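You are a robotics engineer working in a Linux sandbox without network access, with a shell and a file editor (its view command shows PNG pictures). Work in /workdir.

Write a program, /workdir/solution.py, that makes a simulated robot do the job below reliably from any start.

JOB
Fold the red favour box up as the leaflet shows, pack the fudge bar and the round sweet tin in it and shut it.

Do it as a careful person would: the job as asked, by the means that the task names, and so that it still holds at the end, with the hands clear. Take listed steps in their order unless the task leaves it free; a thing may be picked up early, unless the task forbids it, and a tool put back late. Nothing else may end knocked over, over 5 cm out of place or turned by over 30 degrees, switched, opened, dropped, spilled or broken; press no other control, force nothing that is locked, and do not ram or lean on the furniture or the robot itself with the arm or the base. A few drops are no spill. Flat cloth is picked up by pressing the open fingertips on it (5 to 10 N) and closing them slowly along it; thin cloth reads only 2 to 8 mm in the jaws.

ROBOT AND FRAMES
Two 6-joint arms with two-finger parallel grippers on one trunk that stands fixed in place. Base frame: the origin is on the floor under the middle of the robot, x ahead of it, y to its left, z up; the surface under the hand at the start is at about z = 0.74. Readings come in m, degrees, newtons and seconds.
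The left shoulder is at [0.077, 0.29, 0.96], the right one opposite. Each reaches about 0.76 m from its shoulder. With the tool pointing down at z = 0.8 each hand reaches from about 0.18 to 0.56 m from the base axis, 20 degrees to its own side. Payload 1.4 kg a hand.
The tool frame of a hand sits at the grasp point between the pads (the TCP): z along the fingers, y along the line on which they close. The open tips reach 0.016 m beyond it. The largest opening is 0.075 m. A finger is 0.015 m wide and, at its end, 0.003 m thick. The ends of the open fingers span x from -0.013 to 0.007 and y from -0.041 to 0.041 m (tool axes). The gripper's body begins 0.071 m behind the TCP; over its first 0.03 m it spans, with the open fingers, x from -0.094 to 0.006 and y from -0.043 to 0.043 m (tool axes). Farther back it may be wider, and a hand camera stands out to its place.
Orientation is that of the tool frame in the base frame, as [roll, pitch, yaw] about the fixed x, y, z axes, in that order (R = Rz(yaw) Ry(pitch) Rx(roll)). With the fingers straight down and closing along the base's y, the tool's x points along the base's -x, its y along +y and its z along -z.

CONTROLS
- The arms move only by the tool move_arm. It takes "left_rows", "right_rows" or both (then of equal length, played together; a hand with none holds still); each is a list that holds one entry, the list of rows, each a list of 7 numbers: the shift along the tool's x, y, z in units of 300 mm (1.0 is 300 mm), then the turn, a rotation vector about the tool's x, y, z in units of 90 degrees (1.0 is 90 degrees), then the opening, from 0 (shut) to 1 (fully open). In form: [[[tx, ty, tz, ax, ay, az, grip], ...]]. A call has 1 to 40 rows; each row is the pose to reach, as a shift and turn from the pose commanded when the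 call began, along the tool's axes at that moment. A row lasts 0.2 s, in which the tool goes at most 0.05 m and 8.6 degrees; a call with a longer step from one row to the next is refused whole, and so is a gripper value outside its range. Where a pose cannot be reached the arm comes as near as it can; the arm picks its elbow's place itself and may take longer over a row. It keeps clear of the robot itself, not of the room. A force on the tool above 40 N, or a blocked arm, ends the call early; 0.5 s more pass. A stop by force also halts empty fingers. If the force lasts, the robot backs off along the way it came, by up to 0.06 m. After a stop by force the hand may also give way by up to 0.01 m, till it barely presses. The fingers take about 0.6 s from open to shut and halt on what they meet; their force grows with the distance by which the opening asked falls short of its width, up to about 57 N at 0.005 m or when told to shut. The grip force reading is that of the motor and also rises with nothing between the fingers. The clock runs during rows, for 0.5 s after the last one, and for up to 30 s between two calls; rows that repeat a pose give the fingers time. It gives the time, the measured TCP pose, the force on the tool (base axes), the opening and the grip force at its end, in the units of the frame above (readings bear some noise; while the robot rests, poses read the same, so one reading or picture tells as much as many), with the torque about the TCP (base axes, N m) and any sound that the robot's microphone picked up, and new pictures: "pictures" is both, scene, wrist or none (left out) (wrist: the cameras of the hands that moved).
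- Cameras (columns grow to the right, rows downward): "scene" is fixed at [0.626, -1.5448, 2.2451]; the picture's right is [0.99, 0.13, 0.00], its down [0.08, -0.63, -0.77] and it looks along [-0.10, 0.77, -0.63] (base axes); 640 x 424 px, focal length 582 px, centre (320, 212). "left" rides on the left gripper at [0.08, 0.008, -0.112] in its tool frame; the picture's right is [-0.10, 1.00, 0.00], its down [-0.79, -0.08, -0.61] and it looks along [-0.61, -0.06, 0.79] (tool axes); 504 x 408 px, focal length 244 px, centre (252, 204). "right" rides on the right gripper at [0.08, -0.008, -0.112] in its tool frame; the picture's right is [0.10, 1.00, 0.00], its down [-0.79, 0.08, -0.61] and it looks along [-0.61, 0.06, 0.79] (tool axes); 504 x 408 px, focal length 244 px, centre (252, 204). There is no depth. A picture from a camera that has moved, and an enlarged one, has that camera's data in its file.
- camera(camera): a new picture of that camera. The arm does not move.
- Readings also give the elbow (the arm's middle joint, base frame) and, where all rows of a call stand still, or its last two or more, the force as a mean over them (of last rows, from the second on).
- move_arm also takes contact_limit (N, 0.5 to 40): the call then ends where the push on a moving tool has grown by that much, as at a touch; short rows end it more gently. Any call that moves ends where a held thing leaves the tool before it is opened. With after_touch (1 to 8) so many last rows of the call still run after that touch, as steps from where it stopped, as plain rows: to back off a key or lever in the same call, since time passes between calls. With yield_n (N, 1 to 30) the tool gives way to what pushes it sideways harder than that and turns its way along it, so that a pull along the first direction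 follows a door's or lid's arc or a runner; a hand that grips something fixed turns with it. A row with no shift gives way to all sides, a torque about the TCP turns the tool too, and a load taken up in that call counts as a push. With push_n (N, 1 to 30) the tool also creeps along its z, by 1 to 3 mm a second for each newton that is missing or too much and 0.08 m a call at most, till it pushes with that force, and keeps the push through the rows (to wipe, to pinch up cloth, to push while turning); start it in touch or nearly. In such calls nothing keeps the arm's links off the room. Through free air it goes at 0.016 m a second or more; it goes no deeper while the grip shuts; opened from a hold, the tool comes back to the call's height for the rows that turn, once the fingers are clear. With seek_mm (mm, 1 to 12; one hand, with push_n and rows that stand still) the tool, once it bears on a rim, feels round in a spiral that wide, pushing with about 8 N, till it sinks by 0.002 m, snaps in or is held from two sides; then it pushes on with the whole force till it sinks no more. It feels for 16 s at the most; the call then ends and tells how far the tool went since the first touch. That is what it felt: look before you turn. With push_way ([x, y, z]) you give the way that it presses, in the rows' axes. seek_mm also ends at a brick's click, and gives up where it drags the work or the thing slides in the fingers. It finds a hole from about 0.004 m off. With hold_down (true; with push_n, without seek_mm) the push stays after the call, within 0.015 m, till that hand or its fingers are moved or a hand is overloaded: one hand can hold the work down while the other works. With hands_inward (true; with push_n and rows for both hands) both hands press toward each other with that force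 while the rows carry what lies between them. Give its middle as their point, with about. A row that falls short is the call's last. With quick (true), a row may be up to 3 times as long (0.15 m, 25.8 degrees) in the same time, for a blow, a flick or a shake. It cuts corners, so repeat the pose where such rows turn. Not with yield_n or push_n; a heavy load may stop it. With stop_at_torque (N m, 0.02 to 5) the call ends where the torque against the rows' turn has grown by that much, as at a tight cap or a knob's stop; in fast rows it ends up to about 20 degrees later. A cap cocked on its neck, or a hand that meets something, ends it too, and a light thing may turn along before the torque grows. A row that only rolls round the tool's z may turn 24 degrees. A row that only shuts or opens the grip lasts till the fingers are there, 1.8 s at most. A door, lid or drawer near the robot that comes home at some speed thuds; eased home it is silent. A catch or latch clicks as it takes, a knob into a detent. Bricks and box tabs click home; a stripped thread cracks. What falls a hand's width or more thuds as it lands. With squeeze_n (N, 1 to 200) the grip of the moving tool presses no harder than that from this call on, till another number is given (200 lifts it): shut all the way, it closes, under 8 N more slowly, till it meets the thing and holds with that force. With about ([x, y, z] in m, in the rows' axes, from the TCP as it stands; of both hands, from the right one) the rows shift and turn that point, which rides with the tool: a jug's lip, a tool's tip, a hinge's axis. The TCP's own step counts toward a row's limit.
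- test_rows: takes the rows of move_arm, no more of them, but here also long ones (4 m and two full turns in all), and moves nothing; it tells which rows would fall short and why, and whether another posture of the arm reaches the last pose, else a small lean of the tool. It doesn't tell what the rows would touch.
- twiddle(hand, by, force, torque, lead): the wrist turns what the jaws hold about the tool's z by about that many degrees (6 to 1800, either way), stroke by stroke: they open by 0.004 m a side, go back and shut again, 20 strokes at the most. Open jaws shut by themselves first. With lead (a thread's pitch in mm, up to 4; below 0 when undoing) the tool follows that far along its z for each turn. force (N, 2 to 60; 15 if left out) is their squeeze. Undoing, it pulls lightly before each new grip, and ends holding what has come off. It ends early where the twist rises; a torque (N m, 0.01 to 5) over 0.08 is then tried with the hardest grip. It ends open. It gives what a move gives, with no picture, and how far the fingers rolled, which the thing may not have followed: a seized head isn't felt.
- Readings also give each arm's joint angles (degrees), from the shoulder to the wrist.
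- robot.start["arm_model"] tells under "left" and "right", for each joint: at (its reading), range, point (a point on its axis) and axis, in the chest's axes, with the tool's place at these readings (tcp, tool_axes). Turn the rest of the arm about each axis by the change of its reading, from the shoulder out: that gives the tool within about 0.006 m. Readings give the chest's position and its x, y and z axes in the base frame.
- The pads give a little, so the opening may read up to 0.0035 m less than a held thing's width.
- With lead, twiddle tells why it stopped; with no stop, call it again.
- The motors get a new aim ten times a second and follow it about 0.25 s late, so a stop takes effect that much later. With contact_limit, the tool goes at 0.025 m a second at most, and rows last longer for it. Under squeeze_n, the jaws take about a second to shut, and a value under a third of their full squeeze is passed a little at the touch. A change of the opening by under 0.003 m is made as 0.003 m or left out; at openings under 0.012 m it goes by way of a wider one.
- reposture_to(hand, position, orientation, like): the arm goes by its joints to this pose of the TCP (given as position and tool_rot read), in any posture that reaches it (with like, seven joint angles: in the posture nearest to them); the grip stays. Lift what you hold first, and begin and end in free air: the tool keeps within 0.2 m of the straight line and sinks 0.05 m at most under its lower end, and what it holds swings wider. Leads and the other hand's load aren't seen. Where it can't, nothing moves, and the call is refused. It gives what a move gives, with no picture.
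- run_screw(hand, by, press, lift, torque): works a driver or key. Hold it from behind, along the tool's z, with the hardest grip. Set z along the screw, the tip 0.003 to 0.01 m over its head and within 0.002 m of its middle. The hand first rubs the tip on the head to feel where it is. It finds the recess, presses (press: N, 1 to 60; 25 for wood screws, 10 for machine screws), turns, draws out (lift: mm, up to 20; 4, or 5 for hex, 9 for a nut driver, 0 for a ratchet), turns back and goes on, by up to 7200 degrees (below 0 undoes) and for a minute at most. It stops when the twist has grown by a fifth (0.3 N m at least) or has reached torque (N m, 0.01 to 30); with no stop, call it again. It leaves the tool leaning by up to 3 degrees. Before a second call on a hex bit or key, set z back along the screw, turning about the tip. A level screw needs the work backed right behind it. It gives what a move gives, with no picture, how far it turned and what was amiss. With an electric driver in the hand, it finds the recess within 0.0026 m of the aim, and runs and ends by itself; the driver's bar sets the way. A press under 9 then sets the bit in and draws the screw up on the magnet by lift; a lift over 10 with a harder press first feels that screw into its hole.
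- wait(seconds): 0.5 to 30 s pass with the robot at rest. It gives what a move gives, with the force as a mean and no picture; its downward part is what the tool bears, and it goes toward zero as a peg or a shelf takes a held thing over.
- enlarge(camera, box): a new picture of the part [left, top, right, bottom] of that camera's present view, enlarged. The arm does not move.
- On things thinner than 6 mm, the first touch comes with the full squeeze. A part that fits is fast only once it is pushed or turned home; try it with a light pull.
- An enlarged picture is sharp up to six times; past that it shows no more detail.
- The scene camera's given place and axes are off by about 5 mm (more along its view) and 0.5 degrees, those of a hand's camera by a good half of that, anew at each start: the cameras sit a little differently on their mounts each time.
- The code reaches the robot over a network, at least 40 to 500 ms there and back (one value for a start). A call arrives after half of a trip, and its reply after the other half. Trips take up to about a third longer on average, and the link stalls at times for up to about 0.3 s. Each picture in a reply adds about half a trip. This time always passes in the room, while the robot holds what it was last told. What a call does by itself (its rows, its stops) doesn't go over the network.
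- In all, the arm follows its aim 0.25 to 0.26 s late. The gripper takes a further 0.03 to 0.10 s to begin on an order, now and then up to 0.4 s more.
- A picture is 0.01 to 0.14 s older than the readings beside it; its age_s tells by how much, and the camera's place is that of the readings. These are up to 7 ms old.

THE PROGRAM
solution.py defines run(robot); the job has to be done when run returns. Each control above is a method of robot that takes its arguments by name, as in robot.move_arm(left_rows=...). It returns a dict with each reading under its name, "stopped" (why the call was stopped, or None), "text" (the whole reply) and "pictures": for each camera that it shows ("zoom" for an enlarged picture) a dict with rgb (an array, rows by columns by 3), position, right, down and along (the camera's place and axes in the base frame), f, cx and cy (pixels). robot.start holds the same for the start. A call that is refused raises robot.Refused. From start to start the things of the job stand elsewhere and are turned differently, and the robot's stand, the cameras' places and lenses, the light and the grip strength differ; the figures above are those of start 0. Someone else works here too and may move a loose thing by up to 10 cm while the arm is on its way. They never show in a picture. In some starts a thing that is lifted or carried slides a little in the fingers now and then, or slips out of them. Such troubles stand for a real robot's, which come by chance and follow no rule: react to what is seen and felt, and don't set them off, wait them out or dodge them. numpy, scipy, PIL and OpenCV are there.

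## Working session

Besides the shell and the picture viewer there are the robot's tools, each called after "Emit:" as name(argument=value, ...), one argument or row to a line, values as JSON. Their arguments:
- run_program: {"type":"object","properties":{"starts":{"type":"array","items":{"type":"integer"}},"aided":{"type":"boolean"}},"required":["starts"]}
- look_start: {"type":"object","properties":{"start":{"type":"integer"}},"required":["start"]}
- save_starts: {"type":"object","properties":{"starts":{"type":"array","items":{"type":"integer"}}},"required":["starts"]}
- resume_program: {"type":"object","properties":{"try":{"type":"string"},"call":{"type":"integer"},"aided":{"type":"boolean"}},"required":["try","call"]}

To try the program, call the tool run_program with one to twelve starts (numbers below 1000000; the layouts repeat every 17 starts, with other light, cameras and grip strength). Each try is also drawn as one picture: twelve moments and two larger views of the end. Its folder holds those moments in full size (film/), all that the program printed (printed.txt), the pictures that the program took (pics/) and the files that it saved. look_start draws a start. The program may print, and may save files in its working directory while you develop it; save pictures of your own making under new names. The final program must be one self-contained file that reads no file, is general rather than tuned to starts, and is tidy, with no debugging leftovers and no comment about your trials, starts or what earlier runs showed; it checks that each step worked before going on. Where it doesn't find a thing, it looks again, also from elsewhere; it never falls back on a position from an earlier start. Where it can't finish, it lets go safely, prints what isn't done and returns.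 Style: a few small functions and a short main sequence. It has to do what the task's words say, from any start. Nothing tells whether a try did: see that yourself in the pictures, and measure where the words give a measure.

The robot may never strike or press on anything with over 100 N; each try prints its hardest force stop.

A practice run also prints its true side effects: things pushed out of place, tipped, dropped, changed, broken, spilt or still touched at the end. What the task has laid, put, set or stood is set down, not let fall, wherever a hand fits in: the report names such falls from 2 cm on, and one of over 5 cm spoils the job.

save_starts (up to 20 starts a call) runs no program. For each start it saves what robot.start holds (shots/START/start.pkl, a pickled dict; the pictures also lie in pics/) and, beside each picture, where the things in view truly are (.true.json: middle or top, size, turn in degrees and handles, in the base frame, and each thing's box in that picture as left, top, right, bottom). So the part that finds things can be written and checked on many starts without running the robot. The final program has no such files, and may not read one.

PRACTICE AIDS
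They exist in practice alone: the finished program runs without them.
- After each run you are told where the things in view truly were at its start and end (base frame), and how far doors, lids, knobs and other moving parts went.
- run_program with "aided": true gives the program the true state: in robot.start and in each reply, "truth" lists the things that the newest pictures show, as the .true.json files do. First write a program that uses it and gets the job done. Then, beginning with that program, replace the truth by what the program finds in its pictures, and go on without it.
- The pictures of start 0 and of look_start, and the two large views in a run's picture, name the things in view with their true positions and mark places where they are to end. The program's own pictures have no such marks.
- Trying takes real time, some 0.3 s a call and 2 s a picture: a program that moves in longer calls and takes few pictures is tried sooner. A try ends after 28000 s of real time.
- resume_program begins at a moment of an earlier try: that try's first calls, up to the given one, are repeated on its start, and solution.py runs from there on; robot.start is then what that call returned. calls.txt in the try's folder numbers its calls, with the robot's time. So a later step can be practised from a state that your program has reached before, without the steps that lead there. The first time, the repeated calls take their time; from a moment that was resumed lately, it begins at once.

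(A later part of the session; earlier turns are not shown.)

```bash
cd /workdir/dev; cat exp.py
```

```text
def see(arm,keep=False):
    t=arm.rig.tracker;shot=arm.shoot();t.reset(JITTER,JITTER_SPREAD,0)
    t.state,t.doubt,due,ok=t.fit(shot,t.state);save(overlay(t,shot,t.state,due,ok),'z' if keep else 'o')
    print(DEV['n'],'see',arm.hand[0],ok.sum(),due.sum(),(t.state[:2]*1000),t.state[5].round(1),*[f"{abbr(c)}:{t.angle(c):.0f}" for c in CREASES if abs(t.angle(c))>1.4],'true',tstr(True))
def moved(rig,mm=5,deg=2,**ang):
    t=rig.tracker;t.reset([0,1,5],[mm/1000,mm/1000,deg])
    for i,c in enumerate(CREASES):
        if abbr(c) in ang: t.reset([6+i],8,tang(c) if ang[abbr(c)] is None else ang[abbr(c)])
def down(arm,place,yaw=0,tilt=(0,0)):
    out=unit((place-FOOT[arm.hand])*(1,1,0));side=np.cross(Z,out)
    return hand_at(place,-Z+out*np.tan(np.radians(tilt[0]))+side*np.tan(np.radians(tilt[1])),-out*cos(yaw)-side*sin(yaw))
def park(arm): arm.travel(down(arm,np.array([.3,.33 if arm.hand=='left' else -.25,1.0])))
def st_cal(rig):
    DEV.pop('off',0)
    t=rig.tracker;t.state[:2]=tbox()[:2,3];t.state[5]=turn_of(tbox())[2]
    for a in rig.arms: a.synchronise()
    park(rig.left)
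    for a,views in((rig.right,[((.36,.04,.9),0,(35,0)),((.3,.05,.87),55,(25,10)),((.4,.05,.87),-55,(25,-10))]),(rig.left,[((.38,.2,.92),0,(25,0)),((.36,.15,.87),70,(0,25)),((.38,.28,.87),-70,(0,-25))])):
        for p,yaw,tilt in views: a.travel(down(a,np.array(p),yaw,tilt));see(a)
        if a is rig.right: park(a)
def sync(rig):
    t=rig.tracker;off=DEV.setdefault('off',t.state[:2]-tbox()[:2,3]);t.state[:2]=tbox()[:2,3]+off;t.state[5]=turn_of(tbox())[2];t.state[ANGLES]=[tang(c) for c in CREASES]
def look(arm,keep=False):
    rig=arm.rig;t=rig.tracker;shot=arm.shoot();sync(rig)
    if keep: save(shot.rgb)
def pinch(a,c,x,lean,cs,cycles):
    rig=a.rig;pt=lambda w:(.004,cs*w/2,TIP)
    def P(roll,w): return rig.hinge(c)@pose((x,-.005,CARD/2),roll*X)@hand_at((0,0,0),(-cs*sin(lean),0,-cos(lean)),cs*X,pt(w))
    a.travel(pose(.05*Z)@P(-1.6,JAWS));look(a)
    for k in range(cycles):
        a.move([pose(.006*Z)@P(-1.6,JAWS)],pace=.035);a.trim()
        a.move([P(-1.6,JAWS)]*2,force=[0*Z,-22*Z],point=pt(.06))
        w=apply(inv(PANELS[c].hinge),PANELS[c].outline)[:,1].max()+.004
        a.move([P(-1.6,w)],force=-22*Z,point=pt(.06),jaws=w-.02,squeeze_n=14);w=a.width;show(a,'squeezed',pt(w))
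        a.move([P(r,w) for r in(5,25,47)],force=-20*Z,point=pt(w));show(a,'rolled',pt(a.width))
        a.move([P(47,JAWS)]*2,force=[-8*Z,0*Z],point=pt(JAWS),jaws=JAWS,squeeze_n=200)
    a.move([pose(.05*Z)@P(20,JAWS)],pace=.035);show(a,'pinched');sync(rig)
def bend(a,c,angles,start,**kw):
    H=a.rig.hinge(c);G=inv(H@pose(turn=start*X))@a.goal
    a.move([H@pose(turn=k*X)@G for k in angles],**kw)
def tip(rig,p,u,cam): return rig.box@hand_at(np.array(p)/1000,-np.array(u,float),cam)
def hold(b,T,n=22): b.travel(pose(.04*Z)@T,jaws=0);b.move([T,T],force=[0*Z,-n*Z]);show(b,'hold')
def off(b,by=.05*Z): b.move([b.tool,pose(by)@b.tool])
def carry(a,x,y,yaw):
    rig=a.rig;sync(rig);G=pose((x,y,TABLE+CARD/2),yaw*Z);a.move([G@inv(rig.box)@a.goal],force=-2*Z,pace=.015);show(a,'carried');sync(rig)
def settle(a,c):
    """The held wall lies between the pads: move the box to match; returns the wall's angle."""
    rig=a.rig;t=rig.tracker;H=rig.hinge(c);T=inv(H)@a.tool;n=T[:3,1]*np.sign(T[1,1])
    B=H@pose((T[0,3],(T[:3,3]-T[0,3]*X)@n/n[1],0),np.degrees(np.arctan2(-n[0],n[1]))*Z)@pose(-T[0,3]*X)@inv(H)@rig.box
    t.state[:2]=B[:2,3];t.state[5]=turn_of(B)[2];k=90+np.degrees(np.arcsin(n[2]));t.state[6+CREASES.index(c)]=k
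    a.preload=a.preload+a.aim-a.joints;a.aim=a.joints
    print('settle',(t.state[:2]-DEV['off'])*1000,t.state[5].round(1),round(k),tstr(1));return k
def st_front(rig):
    a=rig.left;sync(rig);c='front wall'
    pinch(a,c,-.06,15,1,2)
    G=lambda k,r=.028:rig.hinge(c)@pose(turn=(k-90)*X)@hand_at((-.06,0,r),(-sin(15),0,-cos(15)),X)
    out=rig.hinge(c)[:3,1];a.move([pose(.028*out+.04*Z)@G(75,.014),pose(.028*out)@G(75,.014)])
    a.move([pose(.03*out)@G(75,.014),G(75,.028),G(75,.028)],jaws=[.045,0,0],pace=.008);show(a,'closed')
    k=settle(a,c)
    bend(a,c,[90,115,143],k,force=[-3*Z,-5*Z,-12*Z]);rig.call('wait',seconds=3);show(a,'over');bend(a,c,[110,85],143);show(a,'back');settle(a,c)
    x,y=rig.box[:2,3];carry(a,.36,.235,-50)
    a.move([a.goal,pose(.09*Z)@a.goal],jaws=JAWS);look(a);show(a,'free')
def crease_length(c):
    l=apply(inv(PANELS[c].hinge),PANELS[c].outline);return np.ptp(l[abs(l[:,1])<1e-4,0])
def torque(rig,c,k): return 4.5*crease_length(c)*np.radians(np.clip(k-rig.tracker.angle(c)+4,0,20))
def touch(rig,panel,xy,angles,n=0,off=0):
    P=rig.panels(angles);T=P[panel];return Step(tips_at(apply(T,np.r_[xy,-1.4-off]/1000)),P,n*T[:3,2])
def free(rig,p,angles=None): return Step(tips_at(apply(rig.box,np.array(p)/1000)),rig.panels(angles))
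def plan(a,steps,tag=''):
    P,c=a.plan(steps);print('plan',tag,a.hand[0],*[f'{i}:'+''.join(f'{n}{v:.0f}' for n,v in zip('jch',r) if v>3) for i,r in enumerate(c) if r.max()>3]);return P
def go(a,steps,P,i=0,j=None,pace=.012,**kw): a.move(P[i:j],force=[s.force for s in steps[i:j]],jaws=[s.jaws for s in steps[i:j]],pace=pace,**kw)
LEVEL=np.array([spin(Z,side)@spin(Y,180+tilt) for side in range(0,360,10) for tilt in range(-48,49,6)])
def press(b,xy,n,states,away=None,jaws=0):
    rig=b.rig;p=apply(rig.box,np.r_[xy,1.4]/1000);A=LEVEL if jaws else ATTITUDES
    if away: A=A[A[:,:3,2]@rig.box[:3,:3]@unit(np.array(away,float))<-cos(14)]
    P=tips_at(p,A);c=np.array([b.strain(Step(P,rig.panels(s),-8*Z,jaws))[1].sum(0) for s in states]);i=c.sum(0).argmin();T=P[i];print('press',b.hand[0],c[:,i].round(),-T[:3,2]@rig.box[:3,:3],T[:3,0]@rig.box[:3,:3])
    b.travel(pose(.02*Z)@T@pose(-.02*Z),jaws=jaws);b.move([T,T],force=[0*Z,-n*Z]);show(b,'hold')
def off(b): T=b.tool;b.move([T,pose(.02*Z)@T@pose(-.02*Z)])
def view(rig,eye=(-.1,.7,.35),**k): zoom(rig,(0,.03,.06),.22,eye)
def st_lift(rig):
    pinch(rig.left,'left lid wing',.08,25,-1,1)
def fork(place,normal,panels,n=0,jaws=JAWS,deep=0):
    d=ATTITUDES[:,:3,1]@normal
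    return Step(tips_at(place,ATTITUDES[SIDE*d>.8])@pose(SIDE*jaws/2*Y+deep*Z),panels,n*normal,jaws,False if deep else None)
def clamp(rig,panel,xy,angles,force=NO_FORCE,jaws=0,held=True,back=0):
    P=rig.panels(angles);return Step(P[panel]@tips_at(np.r_[xy,0]/1000,closing_along(SIDE*Z))@pose(-back*Z),P,force,jaws,held)
def dirs(rig,P): print((-P[:,:3,2]@rig.box[:3,:3]*10).T.round().astype(int))
def st_back(rig):
    a,b=rig.left,rig.right;c='back wall';w='left lid wing';B=rig.box
    press(b,(82,-40),25,[{c:k} for k in range(80,126,15)])
    S=[fork(apply(B,np.array(p)/1000),Z,rig.panels({w:v})) for p,v in(((-175,215,35),18),((-165,215,6),18),((-135,216,4),40))]
    for x,y,k,l in((-125,218,5,1),(-97,220,10,4),(-97,222,22,10),(-97,225,36,16),(-97,228,52,20),(-97,230,66,22)):
        P=rig.panels({c:k,'lid':l,w:35});S.append(fork(apply(P['lid'],np.array((x,y,-1.4))/1000),P['lid'][:3,2],P,torque(rig,c,k)/.16,JAWS,.02))
    F=lambda k:B[:3,:3]@(0,-sin(k),cos(k))*torque(rig,c,k)/.065;G=hand_at((-.08,.233,0),(cos(30),-sin(30),0),-Y)
    for k,l,f,j in((70,20,0*Z,0),(95,0,F(95),0),(110,-2,F(110),0),(120,-2,F(120),0),(90,0,0*Z,0),(80,0,0*Z,JAWS)):
        P=rig.panels({c:k,'lid':l,w:0});S.append(Step((P['lid']@G)[None],P,f,j,False))
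    P=plan(a,S);a.travel(P[0]);look(a);go(a,S,P,1,2);a.trim()
    for i,j in((2,5),(5,9),(9,10),(10,13)): go(a,S,P,i,j);show(a,j)
    rig.call('wait',seconds=3);b.shoot();show(a);go(a,S,P,13,15);a.move([P[-1]@pose(-.09*Z)]);look(a);off(b);show(a);park(b)
def st_w3(rig): sync(rig);park(rig.left);cheat(rig,fw=79)
def st_over(rig):
    a,b=rig.left,rig.right;c='back wall';B=rig.box
    press(b,(203,0),25,[{c:k} for k in range(70,150,15)],jaws=.055);k0=rig.tracker.angle(c)
    S=[touch(rig,c,(-88,124),{},0,15)]
    for k in np.linspace(k0,146,6):
        y=124-10*(k-k0)/(146-k0);n=torque(rig,c,k)/(y-66.5)*1000;s=touch(rig,c,(-88,y),{c:k},n);S.append(s._replace(force=s.force-.55*n*s.panels[c][:3,1]))
    S+=[touch(rig,c,(-88,118),{c:110},0,3),touch(rig,c,(-88,122),{c:80},0,10)]
    P=plan(a,S,c);dirs(rig,P);a.travel(P[0],jaws=0)
    for i,j in((1,4),(4,7),(7,9)): go(a,S,P,i,j);j==7 and (b.shoot(),view(rig));show(a,j)
    look(b);off(b);park(a);park(b)
def sweep(a,c,xy,k1,back=True,panel=None):
    rig=a.rig;k0=rig.tracker.angle(c);r=apply(inv(PANELS[c].hinge),np.r_[xy,0]/1000)[1]
    S=[touch(rig,c,xy,{},0,15)]+[touch(rig,c,xy,{c:k},torque(rig,c,k)/r) for k in np.linspace(k0,k1,2+int((k1-k0)/22))]
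    rest=.62*(k1-22);S+=[touch(rig,c,xy,{c:(k1+rest)/2},0,3),touch(rig,c,xy,{c:rest},0,10)]
    P=plan(a,S,c);a.travel(P[0],jaws=0);go(a,S,P,1,-2,.02);show(a,'swept');LOCAL(rig) and view(rig,(0,-.25,.75));go(a,S,P,-2,None,.02);look(a);show(a)
def st_ears(rig):
    for side,s,a in(('left',-1,rig.left),('right',1,rig.right)):
        b=rig.other(a);press(b,(-s*25,0),25,[{}],(-s*.5,-.1,.8))
        for end,e in(('back',1),('front',-1)): sweep(a,f'{side} {end} ear',(s*155,e*(102 if e>0 else 92)),145)
        off(b);park(a);park(b)
SIDE=-1
BOX=(.38,.23,-90)
def cheat(rig,**ang):
    s=rig.robot;s.d.joint('floor').qpos[:]=np.r_[BOX[:2],TABLE+CARD/2,cos(BOX[2]/2),0,0,sin(BOX[2]/2)]
    for c,i in zip(CREASES,s.ci):
        if abbr(c) in ang: s.d.qpos[i]=np.radians(ang[abbr(c)]);s.rest[CREASES.index(c)]=np.radians(ang[abbr(c)]+(3 if 'wall' in c and abbr(c)[0] in 'fb' else -3))
    rig.call('wait',seconds=.5);sync(rig)
def st_w(rig): sync(rig);park(rig.left);cheat(rig,fw=78,bw=78,llw=10)
def leaning(rig,away,tol=14): return ATTITUDES[ATTITUDES[:,:3,2]@rig.box[:3,:3]@unit(np.array(away,float))<-cos(tol)]
def chain(side,o,t,i): return {f'{side} outer wall':o,f'{side} wall top':t,f'{side} inner wall':i,**({f'{side} {e} ear':90 for e in('front','back')} if o>70 else {})}
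def finger(place,other,jaws,tol,panels,force,sg):
    A=closing_along(sg*other) if tol==0 else ATTITUDES[sg*ATTITUDES[:,:3,1]@other>cos(tol)]
    return Step(tips_at(place,A)@pose(sg*jaws/2*Y),panels,force,jaws,False if tol==0 else None)
def either(a,make,tag):
    S=min((make(sg) for sg in(1,-1)),key=lambda S:a.plan(S)[1].sum());return S,plan(a,S,tag)
def hold_front(b,x,away):
    rig=b.rig;c='front wall';P=rig.panels();H=P[c]@PANELS[c].hinge
    A=np.concatenate([H@tips_at((x,.03,0),closing_along(g*Z)) for g in(1,-1)]);A=A[A[:,:3,0]@H[:3,0]*x>=0]
    A=A[A[:,:3,2]@H[:3,:3]@(sin(away),cos(away),0)<-cos(9)]
    cost=b.strain(Step(A,P,-10*Z,0,True))[1].sum(0);T=A[cost.argmin()];print('hold',b.hand[0],cost.min().round(),(T[:3,0]@rig.box[:3,:3]).round(1))
    b.travel(pose(.055*H[:3,1])@T,jaws=.045);b.move([T,T],jaws=[.045,0]);show(b,'closed');k=settle(b,c)
def let_go(b): T=b.tool;b.move([T,T,pose(.06*Z)@T],jaws=[0,.04,.04])
def raise_side(a,side,s):
    rig=a.rig;b=rig.other(a);hold_front(b,s*.055,s*20);sync(rig);B=rig.box;n=f'{side} inner wall';G=b.goal;E=B@pose(-s*.108*X)
    S=[free(rig,(s*x,0,z),k and chain(side,*k)) for x,z,k in((268,14,None),(192,14,(30,4,3)),(188,40,(34,8,7)))]
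    S+=[touch(rig,n,(s*x,0),chain(side,*k),f,off) for x,k,f,off in((200,(42,6,5),1,0),(203,(60,7,6),1.5,0),(205,(78,8,7),2,0),(205,(96,10,8),2.5,0),(205,(70,3,2),0,0),(205,(42,0,0),0,8))]
    P=plan(a,S,side);a.travel(P[0],jaws=0);b.move([pose(.002*Z)@E@spin(Y,-s*15)@inv(E)@G]);show(b,'tilted')
    go(a,S,P,1,2);b.move([G,G],force=[0*Z,-15*Z]);go(a,S,P,2,7);b.shoot();show(a,'raised');go(a,S,P,7,9,.02);let_go(b);look(b);show(a)
SHOULDER=(-.082,0,-.048)
def bars(b,side,s):
    rig=b.rig;sync(rig);B=rig.box
    def spot(end,k,n,up=0,d=.027):
        e=1 if end=='back' else -1;c=f'{end} wall';p=apply(inv(B)@rig.panels({c:k})[f'{side} {end} ear'],(s*(.105+d),e*.1275,0));r=unit((p-(0,e*.0665,0))*(0,1,1))
        return p+up*Z,-n*r+(n>0)*e*np.cross(X,r)*torque(rig,c,k)/.068
    def P(back,front):
        (p,f),(q,g)=back,front;d=(p-q)*(0,1,1);w=min(JAWS,norm(d)-.006);d=unit(d);sh=norm(f)/(norm(f)+norm(g)+1e-9)
        A=spin(X,bearing(d[2],d[1]))@hand_at((0,0,0),(-s*sin(LEAN),0,-cos(LEAN)),-s*X,(-.03,s*(w/2+.003),-.011))
        return B@pose(p)@A,B[:3,:3]@(f+g),w,(-.03,s*w*(sh-.5),-.011)
    k,m=rig.tracker.angle('back wall'),rig.tracker.angle('front wall')
    def air(back): return P(back,(back[0]+(0,-.08,.016),0*Z))
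    def air0(front): return P((front[0]+(0,.0785,.02),0*Z),front)
    W0=[air0(spot('front',*v)) for v in((m,0,.02),(m,0,.003),(m,10),(95,12),(85,0,.002),(80,0,.02))]
    W1=[air(spot('back',*v)) for v in((k,0,.02),(k,0,.003),(k,10),((k+92)/2,12),(93,14))];m=78
    hold=(spot('back',92,0)[0],np.array((0,2,-15)))
    W2=[P(hold,spot('front',*v,d=.034)) for v in((m,0,.004),(m,9),((m+92)/2,11),(93,12))];W2.append((W2[-1][0],-30*Z,W2[-1][2],(-.03,0,-.011)))
    b.travel(W0[0][0]);b.trim()
    for W in(W0[1:],W1,W2):
        T,F,J,Q=zip(*W);b.move(T,force=F,jaws=J,point=Q,pace=.005);rig.other(b).shoot();zoom(rig,(s*.05,0,.06),.13,(-s*.25,-.1,.07));show(b,'bars')
    look(rig.other(b));sync(rig);rig.tracker.state[6:8]=90
LEAN=50
def st_w4(rig): sync(rig);park(rig.left);cheat(rig,fw=69,bw=58,llw=10,rfe=75,rbe=74,lfe=74,lbe=73,row=45)
def roll_side(a,side,s):
    rig=a.rig;b=rig.other(a);sync(rig);B=rig.box;out=s*B[:3,0];n=f'{side} inner wall'
    def make(sg):
        S=[]
        for x,k,off,jaws,tol,f in((216,None,12,0,70,(0,0)),(214,(58,10,8),0,0.02,60,(-2,0)),(213,(78,20,12),0,.06,45,(-2,-1)),(212,(91,50,12),0,JAWS,30,(-2,-2)),(211,(91,76,13),0,JAWS,20,(-2,-3)),(212,(91,95,25),0,JAWS,0,(-1,-3)),(214,(90,95,48),0,.058,0,(0,-3))):
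            P=rig.panels(k and chain(side,*k));S.append(finger(apply(P[n],np.array((s*x,0,-1.4-off))/1000),out,jaws,tol,P,f[0]*out+f[1]*Z,sg))
        for x,z,jaws,k,f in((80,18,.034,(90,62),-3),(100,12,.01,(90,90),0)):
            S.append(finger(apply(B,np.array((s*x,0,z))/1000),out,jaws,0,rig.panels(chain(side,90,*k)),f*Z,sg))
        return S
    S,P=either(a,make,side);a.travel(P[0],jaws=0)
    dirs(rig,P)
    for i,j in((1,6),(6,8),(8,9)): go(a,S,P,i,j);a.shoot();show(a,j)
    a.move([P[-1]]*2,jaws=0);a.shoot();show(a,'nipped')
    if a.width>.0105: raise Failed('jam')
    a.move([P[-1],P[-1],pose(.06*Z)@P[-1]],jaws=[0,.04,.04]);look(a);show(a,'free')
EDGE=unit(np.array((-.032,0,-.033)))
def seat(a,side,s):
    rig=a.rig;b=rig.other(a);B=rig.box;e=ATTITUDES[:,:3,:3]@EDGE@B[:3,:3];A=ATTITUDES[(s*e[:,0]>.5)&(e[:,2]>0)&(e[:,2]<.3)];pt=(-.018,0,.001)
    P=pose(apply(B,(s*.101,0,.068)))@A@pose(np.negative(pt));c=a.strain(Step(P,rig.panels(),-10*Z,0,False))[1].sum(0);T=P[c.argmin()];print('seat',c.min(),(T[:3,:3]@EDGE@B[:3,:3]).round(2),(-T[:3,2]@B[:3,:3]).round(2))
    a.travel(pose(.02*Z)@T,jaws=0);a.trim()
    for f in(10,20,30): a.move([T,T],force=[-f*Z/2,-f*Z],point=pt);look(b);show(a,'top',pt)
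    off(a);close(b,(s*.1,-.03,.003),.035);look(a);show(a)
def st_rr(rig): raise_side(rig.right,'right',1)
def st_bars(rig): bars(rig.left,'left',-1)
def st_sr(rig): roll_side(rig.right,'right',1);off(rig.left);look(rig.left)
def st_rl(rig): park(rig.left);raise_side(rig.left,'left',-1)
def st_sl(rig): press(rig.right,(20,0),22,[{}],(.5,-.1,.8));roll_side(rig.left,'left',-1);off(rig.right);look(rig.right)
< truncated lines 199-285 >
...j);j==9 and view(rig,(.3,-.5,.4))
    look(a);show(a)
def st_wr(rig): sweep(rig.right,'right lid wing',(141,188),173)
def st_wl(rig): let_go(rig.left);hold_side(rig.right,'right',1,-.04);sweep(rig.left,'left lid wing',(-141,188),173)
def lift_to(a,x,y,yaw):
    rig=a.rig;sync(rig);G=pose((x,y,TABLE+CARD/2),yaw*Z)@inv(rig.box)@a.goal;U=pose(.015*Z);a.move([U@a.goal,U@G,G],pace=.015);a.shoot();show(a,'carried');sync(rig)
def st_toC(rig): hold_side(rig.left,'left',-1,-.02);lift_to(rig.left,*C);rig.left.move([rig.left.goal],force=-12*Z);look(rig.right)
def grip(b,panel,xy,away,states=({},),n=12,tol=25,thick=0):
    rig=b.rig;A=np.concatenate([rig.panels()[panel]@tips_at(np.r_[xy,thick]/1000,closing_along(g*Z)) for g in(1,-1)]);A=A[A[:,:3,2]@rig.box[:3,:3]@unit(np.array(away,float))<-cos(tol)]
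    c=sum(b.strain(Step(A,rig.panels(s),-n*Z,.02,True))[1].sum(0) for s in states)+b.strain(Step(A@pose(-.06*Z),rig.panels(),0*Z,.04))[1].sum(0);T=A[c.argmin()];print('grip',b.hand[0],c.min().round(),-T[:3,2]@rig.box[:3,:3],T[:3,0]@rig.box[:3,:3])
    b.back=.085 if panel=="lid" else .06;b.travel(T@pose(-b.back*Z),jaws=.04);b.move([T,T,T],jaws=[.04,0,0],force=[0*Z,0*Z,-n*Z]);show(b,'closed')
def let_go(b): T=b.tool;b.move([T,T,T@pose(-getattr(b,"back",.06)*Z)],jaws=[b.jaws,.04,.04])
def st_toC(rig): hold_side(rig.left,'left',-1,-.02);lift_to(rig.left,*C);let_go(rig.left)
def st_tuck(rig):
    sync(rig);grip(rig.left,'left lid wing',(-112,215),(-.6,0,.8));sweep(rig.right,'tuck flap',(45,308),138)
def st_wl(rig): let_go(rig.left);grip(rig.right,'front wall',(45,-98),(.4,0,.9));sweep(rig.left,'left lid wing',(-141,188),173)
C=(.42,.19,-90)
def st_tuck(rig):
    sync(rig);grip(rig.right,'lid',(72,205),(.85,0,.5),[{'tuck flap':k} for k in(0,45,90,138)]);sweep(rig.left,'tuck flap',(0,308),138)
def st_wl(rig): sweep(rig.left,'left lid wing',(-141,188),173)
def st_wr(rig): let_go(rig.right);grip(rig.left,'front wall',(-45,-98),(-.4,0,.9));sweep(rig.right,'right lid wing',(141,188),173)
def st_toC(rig):
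    a=rig.right
    if a.width>.02: hold_side(a,'right',1,-.02)
    park(rig.left);lift_to(a,*C);a.move([a.goal],force=-12*Z)
def st_wl(rig): sweep(rig.left,'left lid wing',(-134,171),178);let_go(rig.right);grip(rig.left,'front wall',(-55,-98),(-.5,0,.85),tol=10)
def st_tuck(rig):
    a=rig.right;c='tuck flap';sync(rig)
    def make(sg):
        global SIDE
        SIDE=sg;return [clamp(rig,c,(70,295),{},jaws=.04,held=False,back=.045)]+[clamp(rig,c,(70,295),{c:k,'lid':l},jaws=j) for k,l,j in((0,0,.04),(0,0,0),(30,2,0),(60,2,0),(85,1,0),(108,0,0),(85,0,0),(62,0,0),(62,0,.03))]+[clamp(rig,c,(70,295),{c:62},jaws=.03,back=.05)]
    S,P=either(a,make,c);dirs(rig,P);a.travel(P[0],jaws=.04)
    for i,j in((1,3),(3,7),(7,11)): go(a,S,P,i,j,.02);rig.left.shoot();show(a,j);j==7 and view(rig,(.3,-.5,.4))
    look(a);show(a)
def st_wr(rig): sweep(rig.right,'right lid wing',(134,171),178)
def pack(a,name,spot,axes,squeeze,opening):
    rig=a.rig;t=DEV['T'][name];p=np.r_[t['centre'][:2]+DEV['off'],TABLE+.014];P=rig.panels();q=apply(rig.box,(*spot,.0064))
    A=np.concatenate([closing_along(spin(Z,t['yaw']+k)[:3,1])[::2] for k in axes]);A=A[A[:,2,2]<-cos(41)];turns=spin(Z,np.arange(-90,91,15))
    pick=a.strain(Step(tips_at(p,A),P,0*Z,JAWS))[1].sum(0)
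    put=np.array([sum(a.strain(Step(tips_at(q+h*Z,R@A),P,0*Z,opening))[1].sum(0) for h in(0,.08)) for R in turns])
    i,j=np.unravel_index((pick+put).argmin(),put.shape);T,U=tips_at(p,A[j]),tips_at(q,turns[i]@A[j]);print('pack',pick[j].round(),put[i,j].round(),-U[:3,2]@rig.box[:3,:3],U[:3,1]@rig.box[:3,:3])
    a.travel(pose(.05*Z)@T);a.trim();a.move([T]);a.trim();a.move([T,T],jaws=0,squeeze_n=squeeze);show(a,'picked')
    V=pose(.09*Z-.06*rig.box[:3,1])@U;a.move([pose(.06*Z)@T,pose(.16*rig.box[:3,0])@V,V,pose(.08*Z)@U],pace=.03);a.trim();a.move([U],force=-2*Z);show(a,'put');a.move([U,U,pose(.085*Z)@U],jaws=opening,squeeze_n=200);look(a);show(a)
    print(apply(inv(tbox()),DEV['T'][name]['centre'])*1000)
def st_pack(rig):
    let_go(rig.left);park(rig.left);pack(rig.right,'fudge bar',(-.033,0),(0,180),5,.058);pack(rig.right,'round sweet tin',(.05,0),range(0,360,30),12,.066)
def st_shut(rig):
    a,b=rig.right,rig.left;c='tuck flap';sync(rig);B=rig.box;t0=rig.tracker.angle(c);xy=(0,293)
    def push(l,t,n):
        s=touch(rig,c,xy,{c:t,'lid':l});p=apply(inv(B)@s.panels[c],np.r_[xy,0]/1000)-(0,.0665,.065)
        return s._replace(force=B[:3,:3]@(np.cross(X,p)*.3/(p@p)-n*unit(p)))
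    S=[touch(rig,c,xy,{},0,15)]+[push(l,t0+d,n) for l,d,n in((0,3,2),(12,8,3),(25,6,2),(40,4,1),(52,4,1))]+[push(*v) for v in((52,80,7),(54,100,9),(57,116,9),(65,116,9),(74,115,9),(75,103,2))]+[free(rig,(0,-80,80),{c:102,'lid':72})]
    P=plan(a,S,'shut');dirs(rig,P);a.travel(P[0],jaws=0);go(a,S,P,1,6);a.shoot();show(a,'down');sync(rig)
    Q=[free(rig,(0,y,z)) for y,z in((88,85),(80,52),(70,52))];R=plan(b,Q,'stop');b.travel(R[0],jaws=0);go(b,Q,R,1,3)
    for i,j in((6,9),(9,11),(11,13)): go(a,S,P,i,j,.008);j==9 and a.trim();a.shoot();show(a,j);view(rig,(.5,-.3,.25))
    off(b);S=[touch(rig,'lid',(0,235),{'lid':l,c:t},n,o) for l,t,n,o in((60,102,0,15),(72,102,3,0),(90,90,6,0),(90,90,15,0),(90,90,0,0),(80,90,0,30))]
    P=plan(a,S,'press');a.travel(P[0],jaws=0);go(a,S,P,1,4);a.shoot();show(a,'pressed');go(a,S,P,4,6);rig.call('wait',seconds=5);look(a);show(a);view(rig,(.5,-.3,.25))
def st_wl(rig): sweep(rig.left,'left lid wing',(-134,171),178);let_go(rig.right);sync(rig);grip(rig.left,'front wall',(-55,-98),(-.5,0,.85),[{'tuck flap':k,'lid':12} for k in(50,90)])
def st_slide(rig):
    sync(rig);slide(rig.left,'left',-1)
    if tang('left wall top')<80: raise Failed('not seated')
def st_lg(rig): let_go(rig.left);park(rig.left)
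def st_lg(rig):
    if min(tang('left lid wing'),tang('right lid wing'))<78: raise Failed('wing')
    rig.right.shift(.04*rig.box[:3,0]);let_go(rig.left);park(rig.left)
def st_wr(rig): sync(rig);grip(rig.left,'tuck flap',(-55,290),(-.9,0,.4),tol=35);let_go(rig.right);sweep(rig.right,'right lid wing',(139,185),178)
def twist_plan(rig):
    c='tuck flap';xy=(62,298)
    def make(sg):
        global SIDE
        SIDE=sg;return [clamp(rig,c,xy,{},jaws=.04,held=False,back=.055)]+[clamp(rig,c,xy,{c:k,'lid':l},jaws=j) for k,l,j in((0,0,.04),(0,0,0),(30,1,0),(60,1,0),(85,0,0),(108,-1,0),(85,0,0),(58,0,0),(58,0,.03))]+[clamp(rig,c,xy,{c:58},jaws=.03,back=.06)]
    return either(rig.right,make,c)
def st_wl(rig):
    a=rig.right;S,P=twist_plan(rig);a.travel(P[0],jaws=.04);go(a,S,P,1,3,.02);a.move([P[2]],force=-8*Z);let_go(rig.left);sweep(rig.left,'left lid wing',(-139,185),178)
    grip(rig.left,'front wall',(-55,-98),(-.5,0,.85),[{'tuck flap':k,'lid':12} for k in(50,90)])
    for i,j in((3,7),(7,11)): go(a,S,P,i,j,.02);rig.left.shoot();show(a,j)
    look(a);show(a)

D=(.41,.2,-50)
def st_lg(rig):
    if min(tang('left lid wing'),tang('right lid wing'))<75: raise Failed('wing')
    park(rig.right);lift_to(rig.left,*D);let_go(rig.left);park(rig.left)
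def st_pack(rig): sync(rig);pack(rig.right,'fudge bar',(-.032,0),(0,180),5,.056);pack(rig.right,'round sweet tin',(.036,0),range(0,360,30),7,.066)
def twist(a,c,xy,k1):
    rig=a.rig;sync(rig);k0=rig.tracker.angle(c);rest=.62*(k1-22)+3
    def make(sg):
        global SIDE
        SIDE=sg;return [clamp(rig,c,xy,{},jaws=.04,held=False,back=.05),clamp(rig,c,xy,{},jaws=.04)]+[clamp(rig,c,xy,{c:k}) for k in[*np.linspace(k0,k1,6),(k1+rest)/2,rest]]+[clamp(rig,c,xy,{c:rest},jaws=.03,back=b) for b in(0,.055)]
    S,P=either(a,make,c);print((-P[1,:3,2]@rig.box[:3,:3]).round(2));a.travel(P[0],jaws=.04)
    for i,j in((1,3),(3,8),(8,12)): go(a,S,P,i,j,.02);rig.other(a).shoot();show(a,j)
    look(a);show(a)
def st_wl(rig): twist(rig.left,'left lid wing',(-130,205),115);sweep(rig.left,'left lid wing',(-141,195),178)
def st_tuck(rig): let_go(rig.right);sync(rig);grip(rig.left,'front wall',(-55,-98),(-.5,0,.85),[{'tuck flap':k,'lid':12} for k in(50,90)]);twist(rig.right,'tuck flap',(70,295),108)
def st_wr(rig): twist(rig.right,'right lid wing',(130,205),115);sweep(rig.right,'right lid wing',(141,195),178)

def st_hf(rig): let_go(rig.right);sync(rig);grip(rig.left,'front wall',(-55,-98),(-.5,0,.85),[{'tuck flap':k,'lid':12} for k in(50,90)])
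def st_tuck(rig): twist(rig.right,'tuck flap',(72,297),108)
D=(.42,.17,-52)

def st_w6(rig):
    global BOX
    BOX=D;sync(rig);park(rig.left);rig.robot.d.eq_active[:]=1;cheat(rig,llw=90,rlw=90,tf=56,**{k:90 for k in 'fw bw rfe rbe lfe lbe row low rwt lwt riw liw'.split()})
def st_wr(rig): twist(rig.right,'right lid wing',(130,205),98);sweep(rig.right,'right lid wing',(141,195),178)
def st_shut(rig):
    a,b=rig.right,rig.left;c='tuck flap';sync(rig);B=rig.box;t0=rig.tracker.angle(c)
    def make(sg):
        def cage(l,t,n,u=32,v=None,off=0,slope=30,w=.042):
            P=rig.panels({c:t,'lid':l},pose(B[:3,1]*.007*(n>5)));p=apply(P[c],np.array((0,260.7+u,-1.4-off))/1000);q=apply(P['lid'],(0,.2607-v/1000,-.0014)) if v else p+w*B[:3,:3]@(0,cos(slope),sin(slope))
            r=apply(inv(B),p)-(0,.0665,.065)
            return finger(p,unit(q-p),norm(q-p),0,P,B[:3,:3]@(np.cross(X,r)*.3/(r@r)-n*unit(r))*(n>0),sg)
        def top(l,t,n,slope,w,off=0):
            P=rig.panels({c:t,'lid':l},pose(B[:3,1]*.007));return finger(apply(P['lid'],(0,.224,-.0014-off)),-B[:3,:3]@(0,cos(slope),sin(slope)),w,0,P,-n*Z,-sg)
        return ([cage(0,t0,0,off=15,slope=55)]+[cage(l,t0+d,n,slope=55-l/3) for l,d,n in((0,3,2),(12,8,3),(25,10,2),(46,12,1))]+[cage(48,88,6,slope=30)]+[cage(*v) for v in((50,108,8,32,28),(52,124,9,32,32),(62,124,9,32,34),(73,118,9,32,36))]
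            +[top(*v) for v in((75,101,3,22,.045),(78,98,3,5,.055),(90,90,5,0,.06),(90,90,14,0,.06),(90,90,0,0,.06),(90,90,0,0,.06,.04))])
    S,P=either(a,make,'shut');dirs(rig,P);a.travel(P[0],jaws=.042);go(a,S,P,1,5);a.shoot();show(a,'down');sync(rig)
    Q=[free(rig,(0,y,z)) for y,z in((92,80),(82,52),(73,52),(70,52))];R=plan(b,Q,'stop');dirs(rig,R);b.travel(R[0],jaws=0);go(b,Q,R,1,4);show(b)
    for i,j in((5,8),(8,10),(10,12),(12,14)): go(a,S,P,i,j,.008);a.shoot();show(a,j);view(rig,(.5,-.3,.25))
    go(a,S,P,14,16);off(b);rig.call('wait',seconds=20);look(a);show(a)
def st_lower(rig):
    a=rig.right;c='tuck flap';sync(rig);B=rig.box;t0=rig.tracker.angle(c);xy=(0,277)
    def push(l,t,n):
        s=touch(rig,c,xy,{c:t,'lid':l});p=apply(inv(B)@s.panels[c],np.r_[xy,0]/1000)-(0,.0665,.065)
        return s._replace(force=B[:3,:3]@(np.cross(X,p)*.35/(p@p)-n*unit(p)))
    S=[touch(rig,c,xy,{},0,15)]+[push(l,t0+d,n) for l,d,n in((0,3,3),(12,8,4),(25,6,3),(35,4,2),(45,4,2),(54,4,2))]+[touch(rig,c,xy,{'lid':l},0,o) for l,o in((40,0),(25,3),(20,15))]
    P=plan(a,S,'lower');dirs(rig,P);a.travel(P[0],jaws=0)
    for i,j in((1,7),(7,10)): go(a,S,P,i,j);a.shoot();show(a,j)
    look(a)
    if tang('lid')<15: raise Failed('lid')
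def st_shut(rig):
    a,b=rig.right,rig.left;c='tuck flap';sync(rig);B=rig.box;t0=rig.tracker.angle(c);l0=rig.tracker.angle('lid')
    def make(sg):
        def cage(l,t,n,u=32,v=None,off=0,slope=30,w=.042):
            P=rig.panels({c:t,'lid':l},pose(B[:3,1]*.007*(n>5)));p=apply(P[c],np.array((0,260.7+u,-1.4-off))/1000);q=apply(P['lid'],(0,.2607-v/1000,-.0014)) if v else p+w*B[:3,:3]@(0,cos(slope),sin(slope))
            r=apply(inv(B),p)-(0,.0665,.065)
            return finger(p,unit(q-p),norm(q-p),0,P,B[:3,:3]@(np.cross(X,r)*.3/(r@r)-n*unit(r))*(n>0),sg)
        def top(l,t,n,slope,w,off=0):
            P=rig.panels({c:t,'lid':l},pose(B[:3,1]*.007));return finger(apply(P['lid'],(0,.224,-.0014-off)),-B[:3,:3]@(0,cos(slope),sin(slope)),w,0,P,-n*Z,-sg)
        return ([cage(l0,t0,0,off=15,w=.035),cage(l0,t0,1,w=.035),cage(38,t0+8,2,w=.035),cage(40,88,6,w=.035)]+[cage(*v) for v in((41,110,8,32,18),(42,130,9,32,26),(58,128,9,32,32),(73,120,9,32,36))]
            +[top(*v) for v in((75,101,3,22,.045),(78,98,3,5,.055),(90,90,5,0,.06),(90,90,14,0,.06),(90,90,0,0,.06),(90,90,0,0,.06,.04))])
    Q=[free(rig,(0,y,z)) for y,z in((92,80),(82,52),(73,52),(70,52))];R=plan(b,Q,'stop');dirs(rig,R);b.travel(R[0],jaws=0);go(b,Q,R,1,4);show(b)
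    S,P=either(a,make,'shut');dirs(rig,P);a.travel(P[0],jaws=S[0].jaws)
    for i,j in((1,3),(3,6),(6,8),(8,10),(10,12)): go(a,S,P,i,j,.008);j==6 and (show(a),a.trim());a.shoot();show(a,j);j>3 and view(rig,(.5,-.3,.25))
    go(a,S,P,12,14);off(b);rig.call('wait',seconds=20);look(a);show(a)
def pin(a,s,y=-.02,n=24):
    rig=a.rig;B=rig.box;e=ATTITUDES[:,:3,:3]@EDGE@B[:3,:3];A=ATTITUDES[(s*e[:,0]>.7)&(e[:,2]>0)&(e[:,2]<.35)];pt=(-.009,0,.011)
    P=pose(apply(B,(s*.106,y,.067)))@A@pose(np.negative(pt));c=a.strain(Step(P,rig.panels(),-10*Z,0,False))[1].sum(0);T=P[c.argmin()];print('pin',c.min(),(T[:3,:3]@EDGE@B[:3,:3]).round(2),(-T[:3,2]@B[:3,:3]).round(2))
    a.travel(pose(.012*Z+s*.01*B[:3,0])@T,jaws=0);a.move([pose(.008*Z)@T]);a.trim();a.move([T,T],force=[0*Z,-n*Z],point=pt);show(a,'pin',pt)
def st_shut(rig):
    a,b=rig.right,rig.left;c='tuck flap';sync(rig);B=rig.box;t0=rig.tracker.angle(c);l0=rig.tracker.angle('lid');x=.02
    def make(sg):
        def cage(l,t,n,v=None,off=0,slope=25,w=.05,u=32):
            P=rig.panels({c:t,'lid':l});p=apply(P[c],np.array((x*1000,260.7+u,-1.4-off))/1000);q=apply(P['lid'],(x,.2607-v/1000,-.0014)) if v else p+w*B[:3,:3]@(0,cos(slope),sin(slope))
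            r=(apply(inv(B),p)-(0,.0665,.065))*(0,1,1)
            return finger(p,unit(q-p),norm(q-p),0,P,B[:3,:3]@(np.cross(X,r)*.2/(r@r)-n*unit(r))*(n>0),sg)
        def top(l,t,n,slope,w,off=0):
            P=rig.panels({c:t,'lid':l});return finger(apply(P['lid'],(x,.224,-.0014-off)),-B[:3,:3]@(0,cos(slope),sin(slope)),w,0,P,-n*Z,-sg)
        return ([cage(l0,t0,0,off=15,slope=35),cage(l0,t0,1,slope=35),cage(38,t0+8,2),cage(41,85,6),cage(43,105,7,w=.042),cage(45,126,8,28),cage(58,126,8,32),cage(73,118,8,36)]
            +[top(*v) for v in((75,101,3,22,.045),(78,98,3,5,.055),(90,90,5,0,.06),(90,90,14,0,.06),(90,90,0,0,.06),(90,90,0,0,.06,.04))])
    S,P=either(a,make,'shut');dirs(rig,P);a.travel(P[0],jaws=S[0].jaws)
    for i,j in((1,3),(3,5),(5,6),(6,8),(8,10),(10,12)): go(a,S,P,i,j,.008);j==5 and (show(a),a.trim());a.shoot();show(a,j);j==3 and brace(b);j>5 and view(rig,(.5,-.3,.25))
    go(a,S,P,12,14);off(b);rig.call('wait',seconds=20);look(a);show(a)

def brace(b):
    rig=b.rig;sync(rig);B=rig.box;A=tips_at((0,0,-CARD/2));hand=BALL_SIDE!=0
    balls=BALL_CENTRE[hand]@A[:,:3,:3].transpose(0,2,1)+A[:,None,:3,3]-np.outer(BALL_RADIUS[hand],Y)
    first=balls[np.arange(len(A)),(balls[...,1]+(balls[...,2]>.066)).argmin(1)]
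    A[:,:2,3]+=(.01,.066)-first[:,:2];P=B@A[(first[:,2]>.04)&(A[:,1,3]+TIP*A[:,1,2]>.076)]
    c=b.strain(Step(P,rig.panels(moved=pose(-.01*B[:3,1])),-10*Z,0,False))[1];T=P[c.sum(0).argmin()];print('brace',c[:,c.sum(0).argmin()],T[:3,:3].T@B[:3,:3])
    b.travel(pose(.02*B[:3,1]+.02*Z)@T,jaws=0);b.move([pose(.008*B[:3,1]+.006*Z)@T,pose(.005*Z)@T]);b.trim();b.move([T,T],force=[0*Z,-18*Z]);show(b,'braced')
```

```bash
cd /workdir/dev; cat harness.py go.py last.sh base.py dbg.py util.py
```

```text
# ================= dev harness
import builtins,pickle,base64,zlib,traceback,time
from PIL import Image
np.set_printoptions(precision=1,suppress=True,linewidth=200)
_log=open('log.txt','w');DEV=dict(n=0,T={},k=0,shots=[])
def print(*a): builtins.print(*a,file=_log,flush=True)
def LOCAL(rig): return type(rig.robot).__name__=='Sim'
def abbr(n): return ''.join(w[0] for w in n.split())
_call=Rig.call
def _logged(rig,control,**kw):
    r=_call(rig,control,**kw);DEV['n']+=1;DEV['rig']=rig
    for x in r.get('truth',[]): DEV['T'][x['name'].replace('red favour box ','')]=dict(x,n=DEV['n'])
    for l in r.get('text','').split('\n'):
        if l and not l.startswith(('clock','left_','right_','chest')) and not any(k in l for k in('joints allow','as was asked','its own','taken','stops so far')): print('  NOTE',DEV['n'],l[:200])
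    for k in r:
        if 'sound' in k or 'hear' in k: print('  SOUND',DEV['n'],k,r[k])
    if 'click' in r.get('text',''): print('  CLICK',DEV['n'],[l for l in r['text'].split('\n') if 'click' in l])
    if r.get('stopped') and LOCAL(rig): print('  STOP',r['stopped'])
    return r
Rig.call=_logged
def tbox():
    b=DEV['T']['red favour box'];return pose(b['centre'],b['yaw']*Z)
def tang(c): return DEV['T'].get(c,{}).get('now',0)
def tstr(every=False):
    if 'red favour box' not in DEV['T']: return ''
    b=DEV['T']['red favour box'];old=DEV.setdefault('old',{});o=f"[{b['centre'][0]*1000:.0f} {b['centre'][1]*1000:.0f} {b['centre'][2]*1000-741.4:.0f} {b['yaw']:.0f} {b.get('tilt')}]"
    for c in CREASES:
        if abs(tang(c)-(0 if every else old.get(c,0)))>1.4: o+=f" {abbr(c)}:{tang(c):.0f}";old[c]=tang(c)
    return o
def show(arm,tag='',pt=(0,0,TIP)):
    rig=arm.rig;B=inv(rig.box);t=''
    if LOCAL(rig): t=' '.join(f"{a}/{abbr(b) if b!='table' else 'T'}={f:.0f}" for (a,b),f in rig.robot.touch.items() if f>.3);rig.robot.touch.clear()
    I=lambda v:' '.join(str(int(round(x))) for x in v)
    print(DEV['n'],tag,arm.hand[0],'tip',I(apply(B@arm.tool,pt)*1000),'err',I((apply(B@arm.tool,pt)-apply(B@arm.goal,pt))*1000),'F',I(B[:3,:3]@rig.readings[arm.hand+'_ft_force']),f"w{arm.width*1000:.1f}/{rig.readings[arm.hand+'_grip_force']:.0f}",tstr(),t)
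def save(im,name=None):
    DEV['k']+=1;Image.fromarray(im).save(f"{name or 'z'}{DEV['k']}.png")
def zoom(rig,at=(0,0,.05),half=.16,eye=(.5,-.3,.35)):
    P=apply(rig.box,at)
    if LOCAL(rig): return save(rig.robot.view(apply(rig.box,np.add(at,eye)),P,150*norm(eye)/half))
    p=DEV['scene'];d=P-p['position'];z=d@p['along'];u=p['cx']+p['f']*(d@p['right'])/z;v=p['cy']+p['f']*(d@p['down'])/z;w=p['f']*half/z
    save(rig.call('enlarge',camera='scene',box=[int(max(0,u-w*1.3)),int(max(0,v-w)),int(min(640,u+w*1.3)),int(min(424,v+w))])['pictures']['zoom']['rgb'])
def overlay(t,shot,x,due,ok):
    im=shot.rgb.copy()
    for q,o in zip(project(shot,t.edges(shot,x)[0])[due],ok[due]): cv2.circle(im,tuple(q.round().astype(int).tolist()),1,(0,255,0) if o else (0,0,255),-1)
    return im
_shoot=Arm.shoot
def _kept(arm):
    s=_shoot(arm);t=arm.rig.tracker
    pickle.dump(dict(shot=tuple(s._replace(rgb=cv2.imencode('.png',s.rgb)[1])),state=t.state,doubt=t.doubt,mounts=t.mounts,T=DEV['T'],n=DEV['n']),open(f"shot{DEV['n']:03d}.pkl",'wb'));return s
Arm.shoot=_kept
def mark(rig,name):
    st=dict(dev={k:v for k,v in DEV.items() if k!='rig'},tracker=rig.tracker.__dict__,arms=[{k:v for k,v in a.__dict__.items() if k!='rig'} for a in rig.arms],
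            rig={k:v for k,v in rig.__dict__.items() if k not in('robot','readings','left','right','arms','tracker')},readings={k:v for k,v in rig.readings.items() if k not in('pictures','truth','arm_model')})
    pickle.dump(st,open(f'mark_{name}.pkl','wb'));print('MARK',name,DEV['n'],f"t={rig.readings['clock']:.0f}",tstr(True))
    if LOCAL(rig): pickle.dump(rig.robot,open(f'sim_{name}.pkl','wb'))
def restore(robot,st):
    rig=Rig.__new__(Rig);rig.__dict__.update(st['rig']);rig.robot=robot;rig.readings=st['readings'];rig.tracker=Tracker.__new__(Tracker);rig.tracker.__dict__.update(st['tracker']);DEV.update(st['dev']);DEV['k']=0
    rig.left,rig.right=rig.arms=Arm.__new__(Arm),Arm.__new__(Arm)
    for a,d in zip(rig.arms,st['arms']): a.__dict__.update(d);a.rig=rig
    return rig
def run(robot):
    if RESUME: rig=restore(robot,pickle.loads(zlib.decompress(base64.b64decode(RESUME))))
    else:
        rig=Rig(robot);DEV['scene']={k:v for k,v in robot.start['pictures']['scene'].items() if k!='rgb'}
        for x in robot.start.get('truth',[]): DEV['T'][x['name'].replace('red favour box ','')]=x
    try:
        for name in TODO: globals()['st_'+name](rig);mark(rig,name)
    except Exception: print((lambda t:t.strip().split(chr(10))[-1] if "Failed:" in t else t[-700:])(traceback.format_exc(-3)));show(rig.left);show(rig.right);zoom(rig)
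_follow=Arm.follow
def _checked(arm,rows,**o):
    q=np.array([r[0] for r in rows]);m=np.minimum(q-LOWEST,HIGHEST-q).min(0)
    if m.min()<0: print('  LIMIT',arm.hand,m)
    return _follow(arm,rows,**o)
Arm.follow=_checked
"""go.py real|local START stage,stage [from=mark[@rundir]] [k=v sim options]"""
import sys,os,glob,zlib,base64,pickle,re,time
os.environ['OPENBLAS_NUM_THREADS']='1'
sys.path.insert(0,'/workdir/dev')
mode,start,todo=sys.argv[1],int(sys.argv[2]),sys.argv[3].split(',');opt=dict(a.split('=',1) for a in sys.argv[4:])
frm=opt.pop('from',None);cols=int(opt.pop('cols',4));exp=opt.pop('exp','exp.py');quiet=opt.pop('q',0);wd=opt.pop('wd',f'/tmp/loc{start}');res=''
if frm:
    if mode=='local': f=f'{wd}/mark_{frm}.pkl'
    else: f=sorted(glob.glob(f"/workdir/runs/{frm.split('@')[1] if '@' in frm else ''}*_start{start}/mark_{frm.split('@')[0]}.pkl"))[-1]
    res=base64.b64encode(zlib.compress(open(f,'rb').read())).decode()
    if mode=='real': print('resume try',f.split('/')[-2],'call',pickle.load(open(f,'rb'))['dev']['n'])
src=''.join(open(f).read() for f in sorted(glob.glob('/workdir/dev/src/*.py')))+open('/workdir/dev/harness.py').read()+open('/workdir/dev/'+exp).read()+f'\nTODO={todo!r}\nRESUME={res!r}\n'+opt.pop('set','')+'\n'
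if mode=='real': open('/workdir/solution.py','w').write(src);sys.exit()
import sim,util
os.makedirs(wd,exist_ok=True);os.chdir(wd)
for f in glob.glob('*.png'): os.remove(f)
open('prog.py','w').write(src);t0=time.time()
robot=pickle.load(open(f'sim_{frm}.pkl','rb')) if frm else sim.Sim(start,**{k:eval(v) for k,v in opt.items()})
G={};exec(compile(src,wd+'/prog.py','exec'),G);G['run'](robot)
if not quiet:
    print(open('log.txt').read(),f'real {time.time()-t0:.0f}s')
    f=sorted(glob.glob('z*.png'),key=lambda s:int(re.findall(r'\d+',s)[0]))
    if f: util.montage(f,cols,'/workdir/pics/z.png')
#!/bin/bash
# print last run's output and make a montage of its z*.png
d=$(ls -d /workdir/runs/* | sort -V | tail -1); echo $d
[ -z "$Q" ] && cut -c1-${W:-260} $d/log.txt
cd /workdir/dev; python3 -c "
from util import *
import re
f=sorted(glob.glob('$d/z*.png'),key=lambda s:[int(x) for x in re.findall(r'\d+',os.path.basename(s))])
if f: montage(f,${1:-3},'/workdir/pics/z.png',${2:-1})
"
import os;os.environ['OPENBLAS_NUM_THREADS']='1'
import glob,util,pickle,sys
for _f in sorted(glob.glob('/workdir/dev/src/*.py')): exec(compile(open(_f).read(),_f,'exec'))
np.set_printoptions(precision=1,suppress=True,linewidth=200)
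LAY=[(*b['centre'][:2],b['yaw']) for s in range(17) for b in [util.truth(s)['red favour box']]]
def boxpose(x,y,yaw): return pose((x,y,TABLE+CARD/2),yaw*Z)
def margin(hand,T,w=0):
    q=joints_for(hand,T);b=hull(link_poses(hand,q),w)
    return min((q-LOWEST).min(),(HIGHEST-q).min()),(norm(b-b.clip(*BEAM),axis=1)-BALL_RADIUS).min()
exec(open('/workdir/dev/exp.py').read())
_go=Rig.call
def _c(rig,control,**kw):
    s=rig.robot
    def hook(s):
        DEV['h']=DEV.get('h',0)+1
        if DEV['h']%EVERY==0:
            zoom(rig,AT,HALF,EYE);W=inv(s.body('floor'))
            print('   ',np.degrees(s.d.qpos[s.qi[HAND]]).round(),(apply(W@s.body(HAND),TIP*Z)*1000).round(),*[f"{abbr(c)}:{v:.0f}" for c,v in zip(CREASES,np.degrees(s.d.qpos[s.ci])) if abbr(c) in WATCH],*[f"{a}/{abbr(b)}={norm(f):.0f}" for (a,b),f in s.contacts().items() if a[0]==HAND[0].upper() and norm(f)>.3])
    s.hook=hook if DEV['n']+1 in CALLS else None
    r=_go(rig,control,**kw);s.hook=None
    if DEV['n']>=max(CALLS): raise SystemExit
    return r
Rig.call=_c;EVERY=3;AT=(0,.05,.06);HALF=.2;EYE=(-.1,.7,.35);HAND='left';WATCH=[]
_run=run
def run(robot):
    try:_run(robot)
    except SystemExit: pass
import numpy as np, cv2, pickle, json, glob, os
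from PIL import Image
def start(s): return pickle.load(open(f'/workdir/shots/{s}/start.pkl','rb'))
def truth(s):
    o={}
    for c in ['scene','left','right']:
        for x in json.load(open(f'/workdir/shots/{s}/pics/000_{c}.true.json'))['things']: o[x['name']]=x
    return o
def loadpic(p):
    d=json.load(open(p.replace('.png','.json')))
    d={k:(np.array(v) if isinstance(v,list) else v) for k,v in d.items()}
    d['rgb']=np.array(Image.open(p).convert('RGB')); return d
def proj(p,X):
    d=np.asarray(X,float)-p['position']; z=d@p['along']
    return np.stack([p['cx']+p['f']*(d@p['right'])/z,p['cy']+p['f']*(d@p['down'])/z],-1)
def montage(ims,cols,path,scale=1):
    ims=[Image.open(i) if isinstance(i,str) else (Image.fromarray(i) if isinstance(i,np.ndarray) else i) for i in ims]
    w=max(i.width for i in ims);h=max(i.height for i in ims)
    W=Image.new('RGB',(w*cols,h*((len(ims)+cols-1)//cols)))
    for k,i in enumerate(ims): W.paste(i,(w*(k%cols),h*(k//cols)))
    if scale!=1: W=W.resize((int(W.width*scale),int(W.height*scale)),Image.LANCZOS)
    W.save(path)
```

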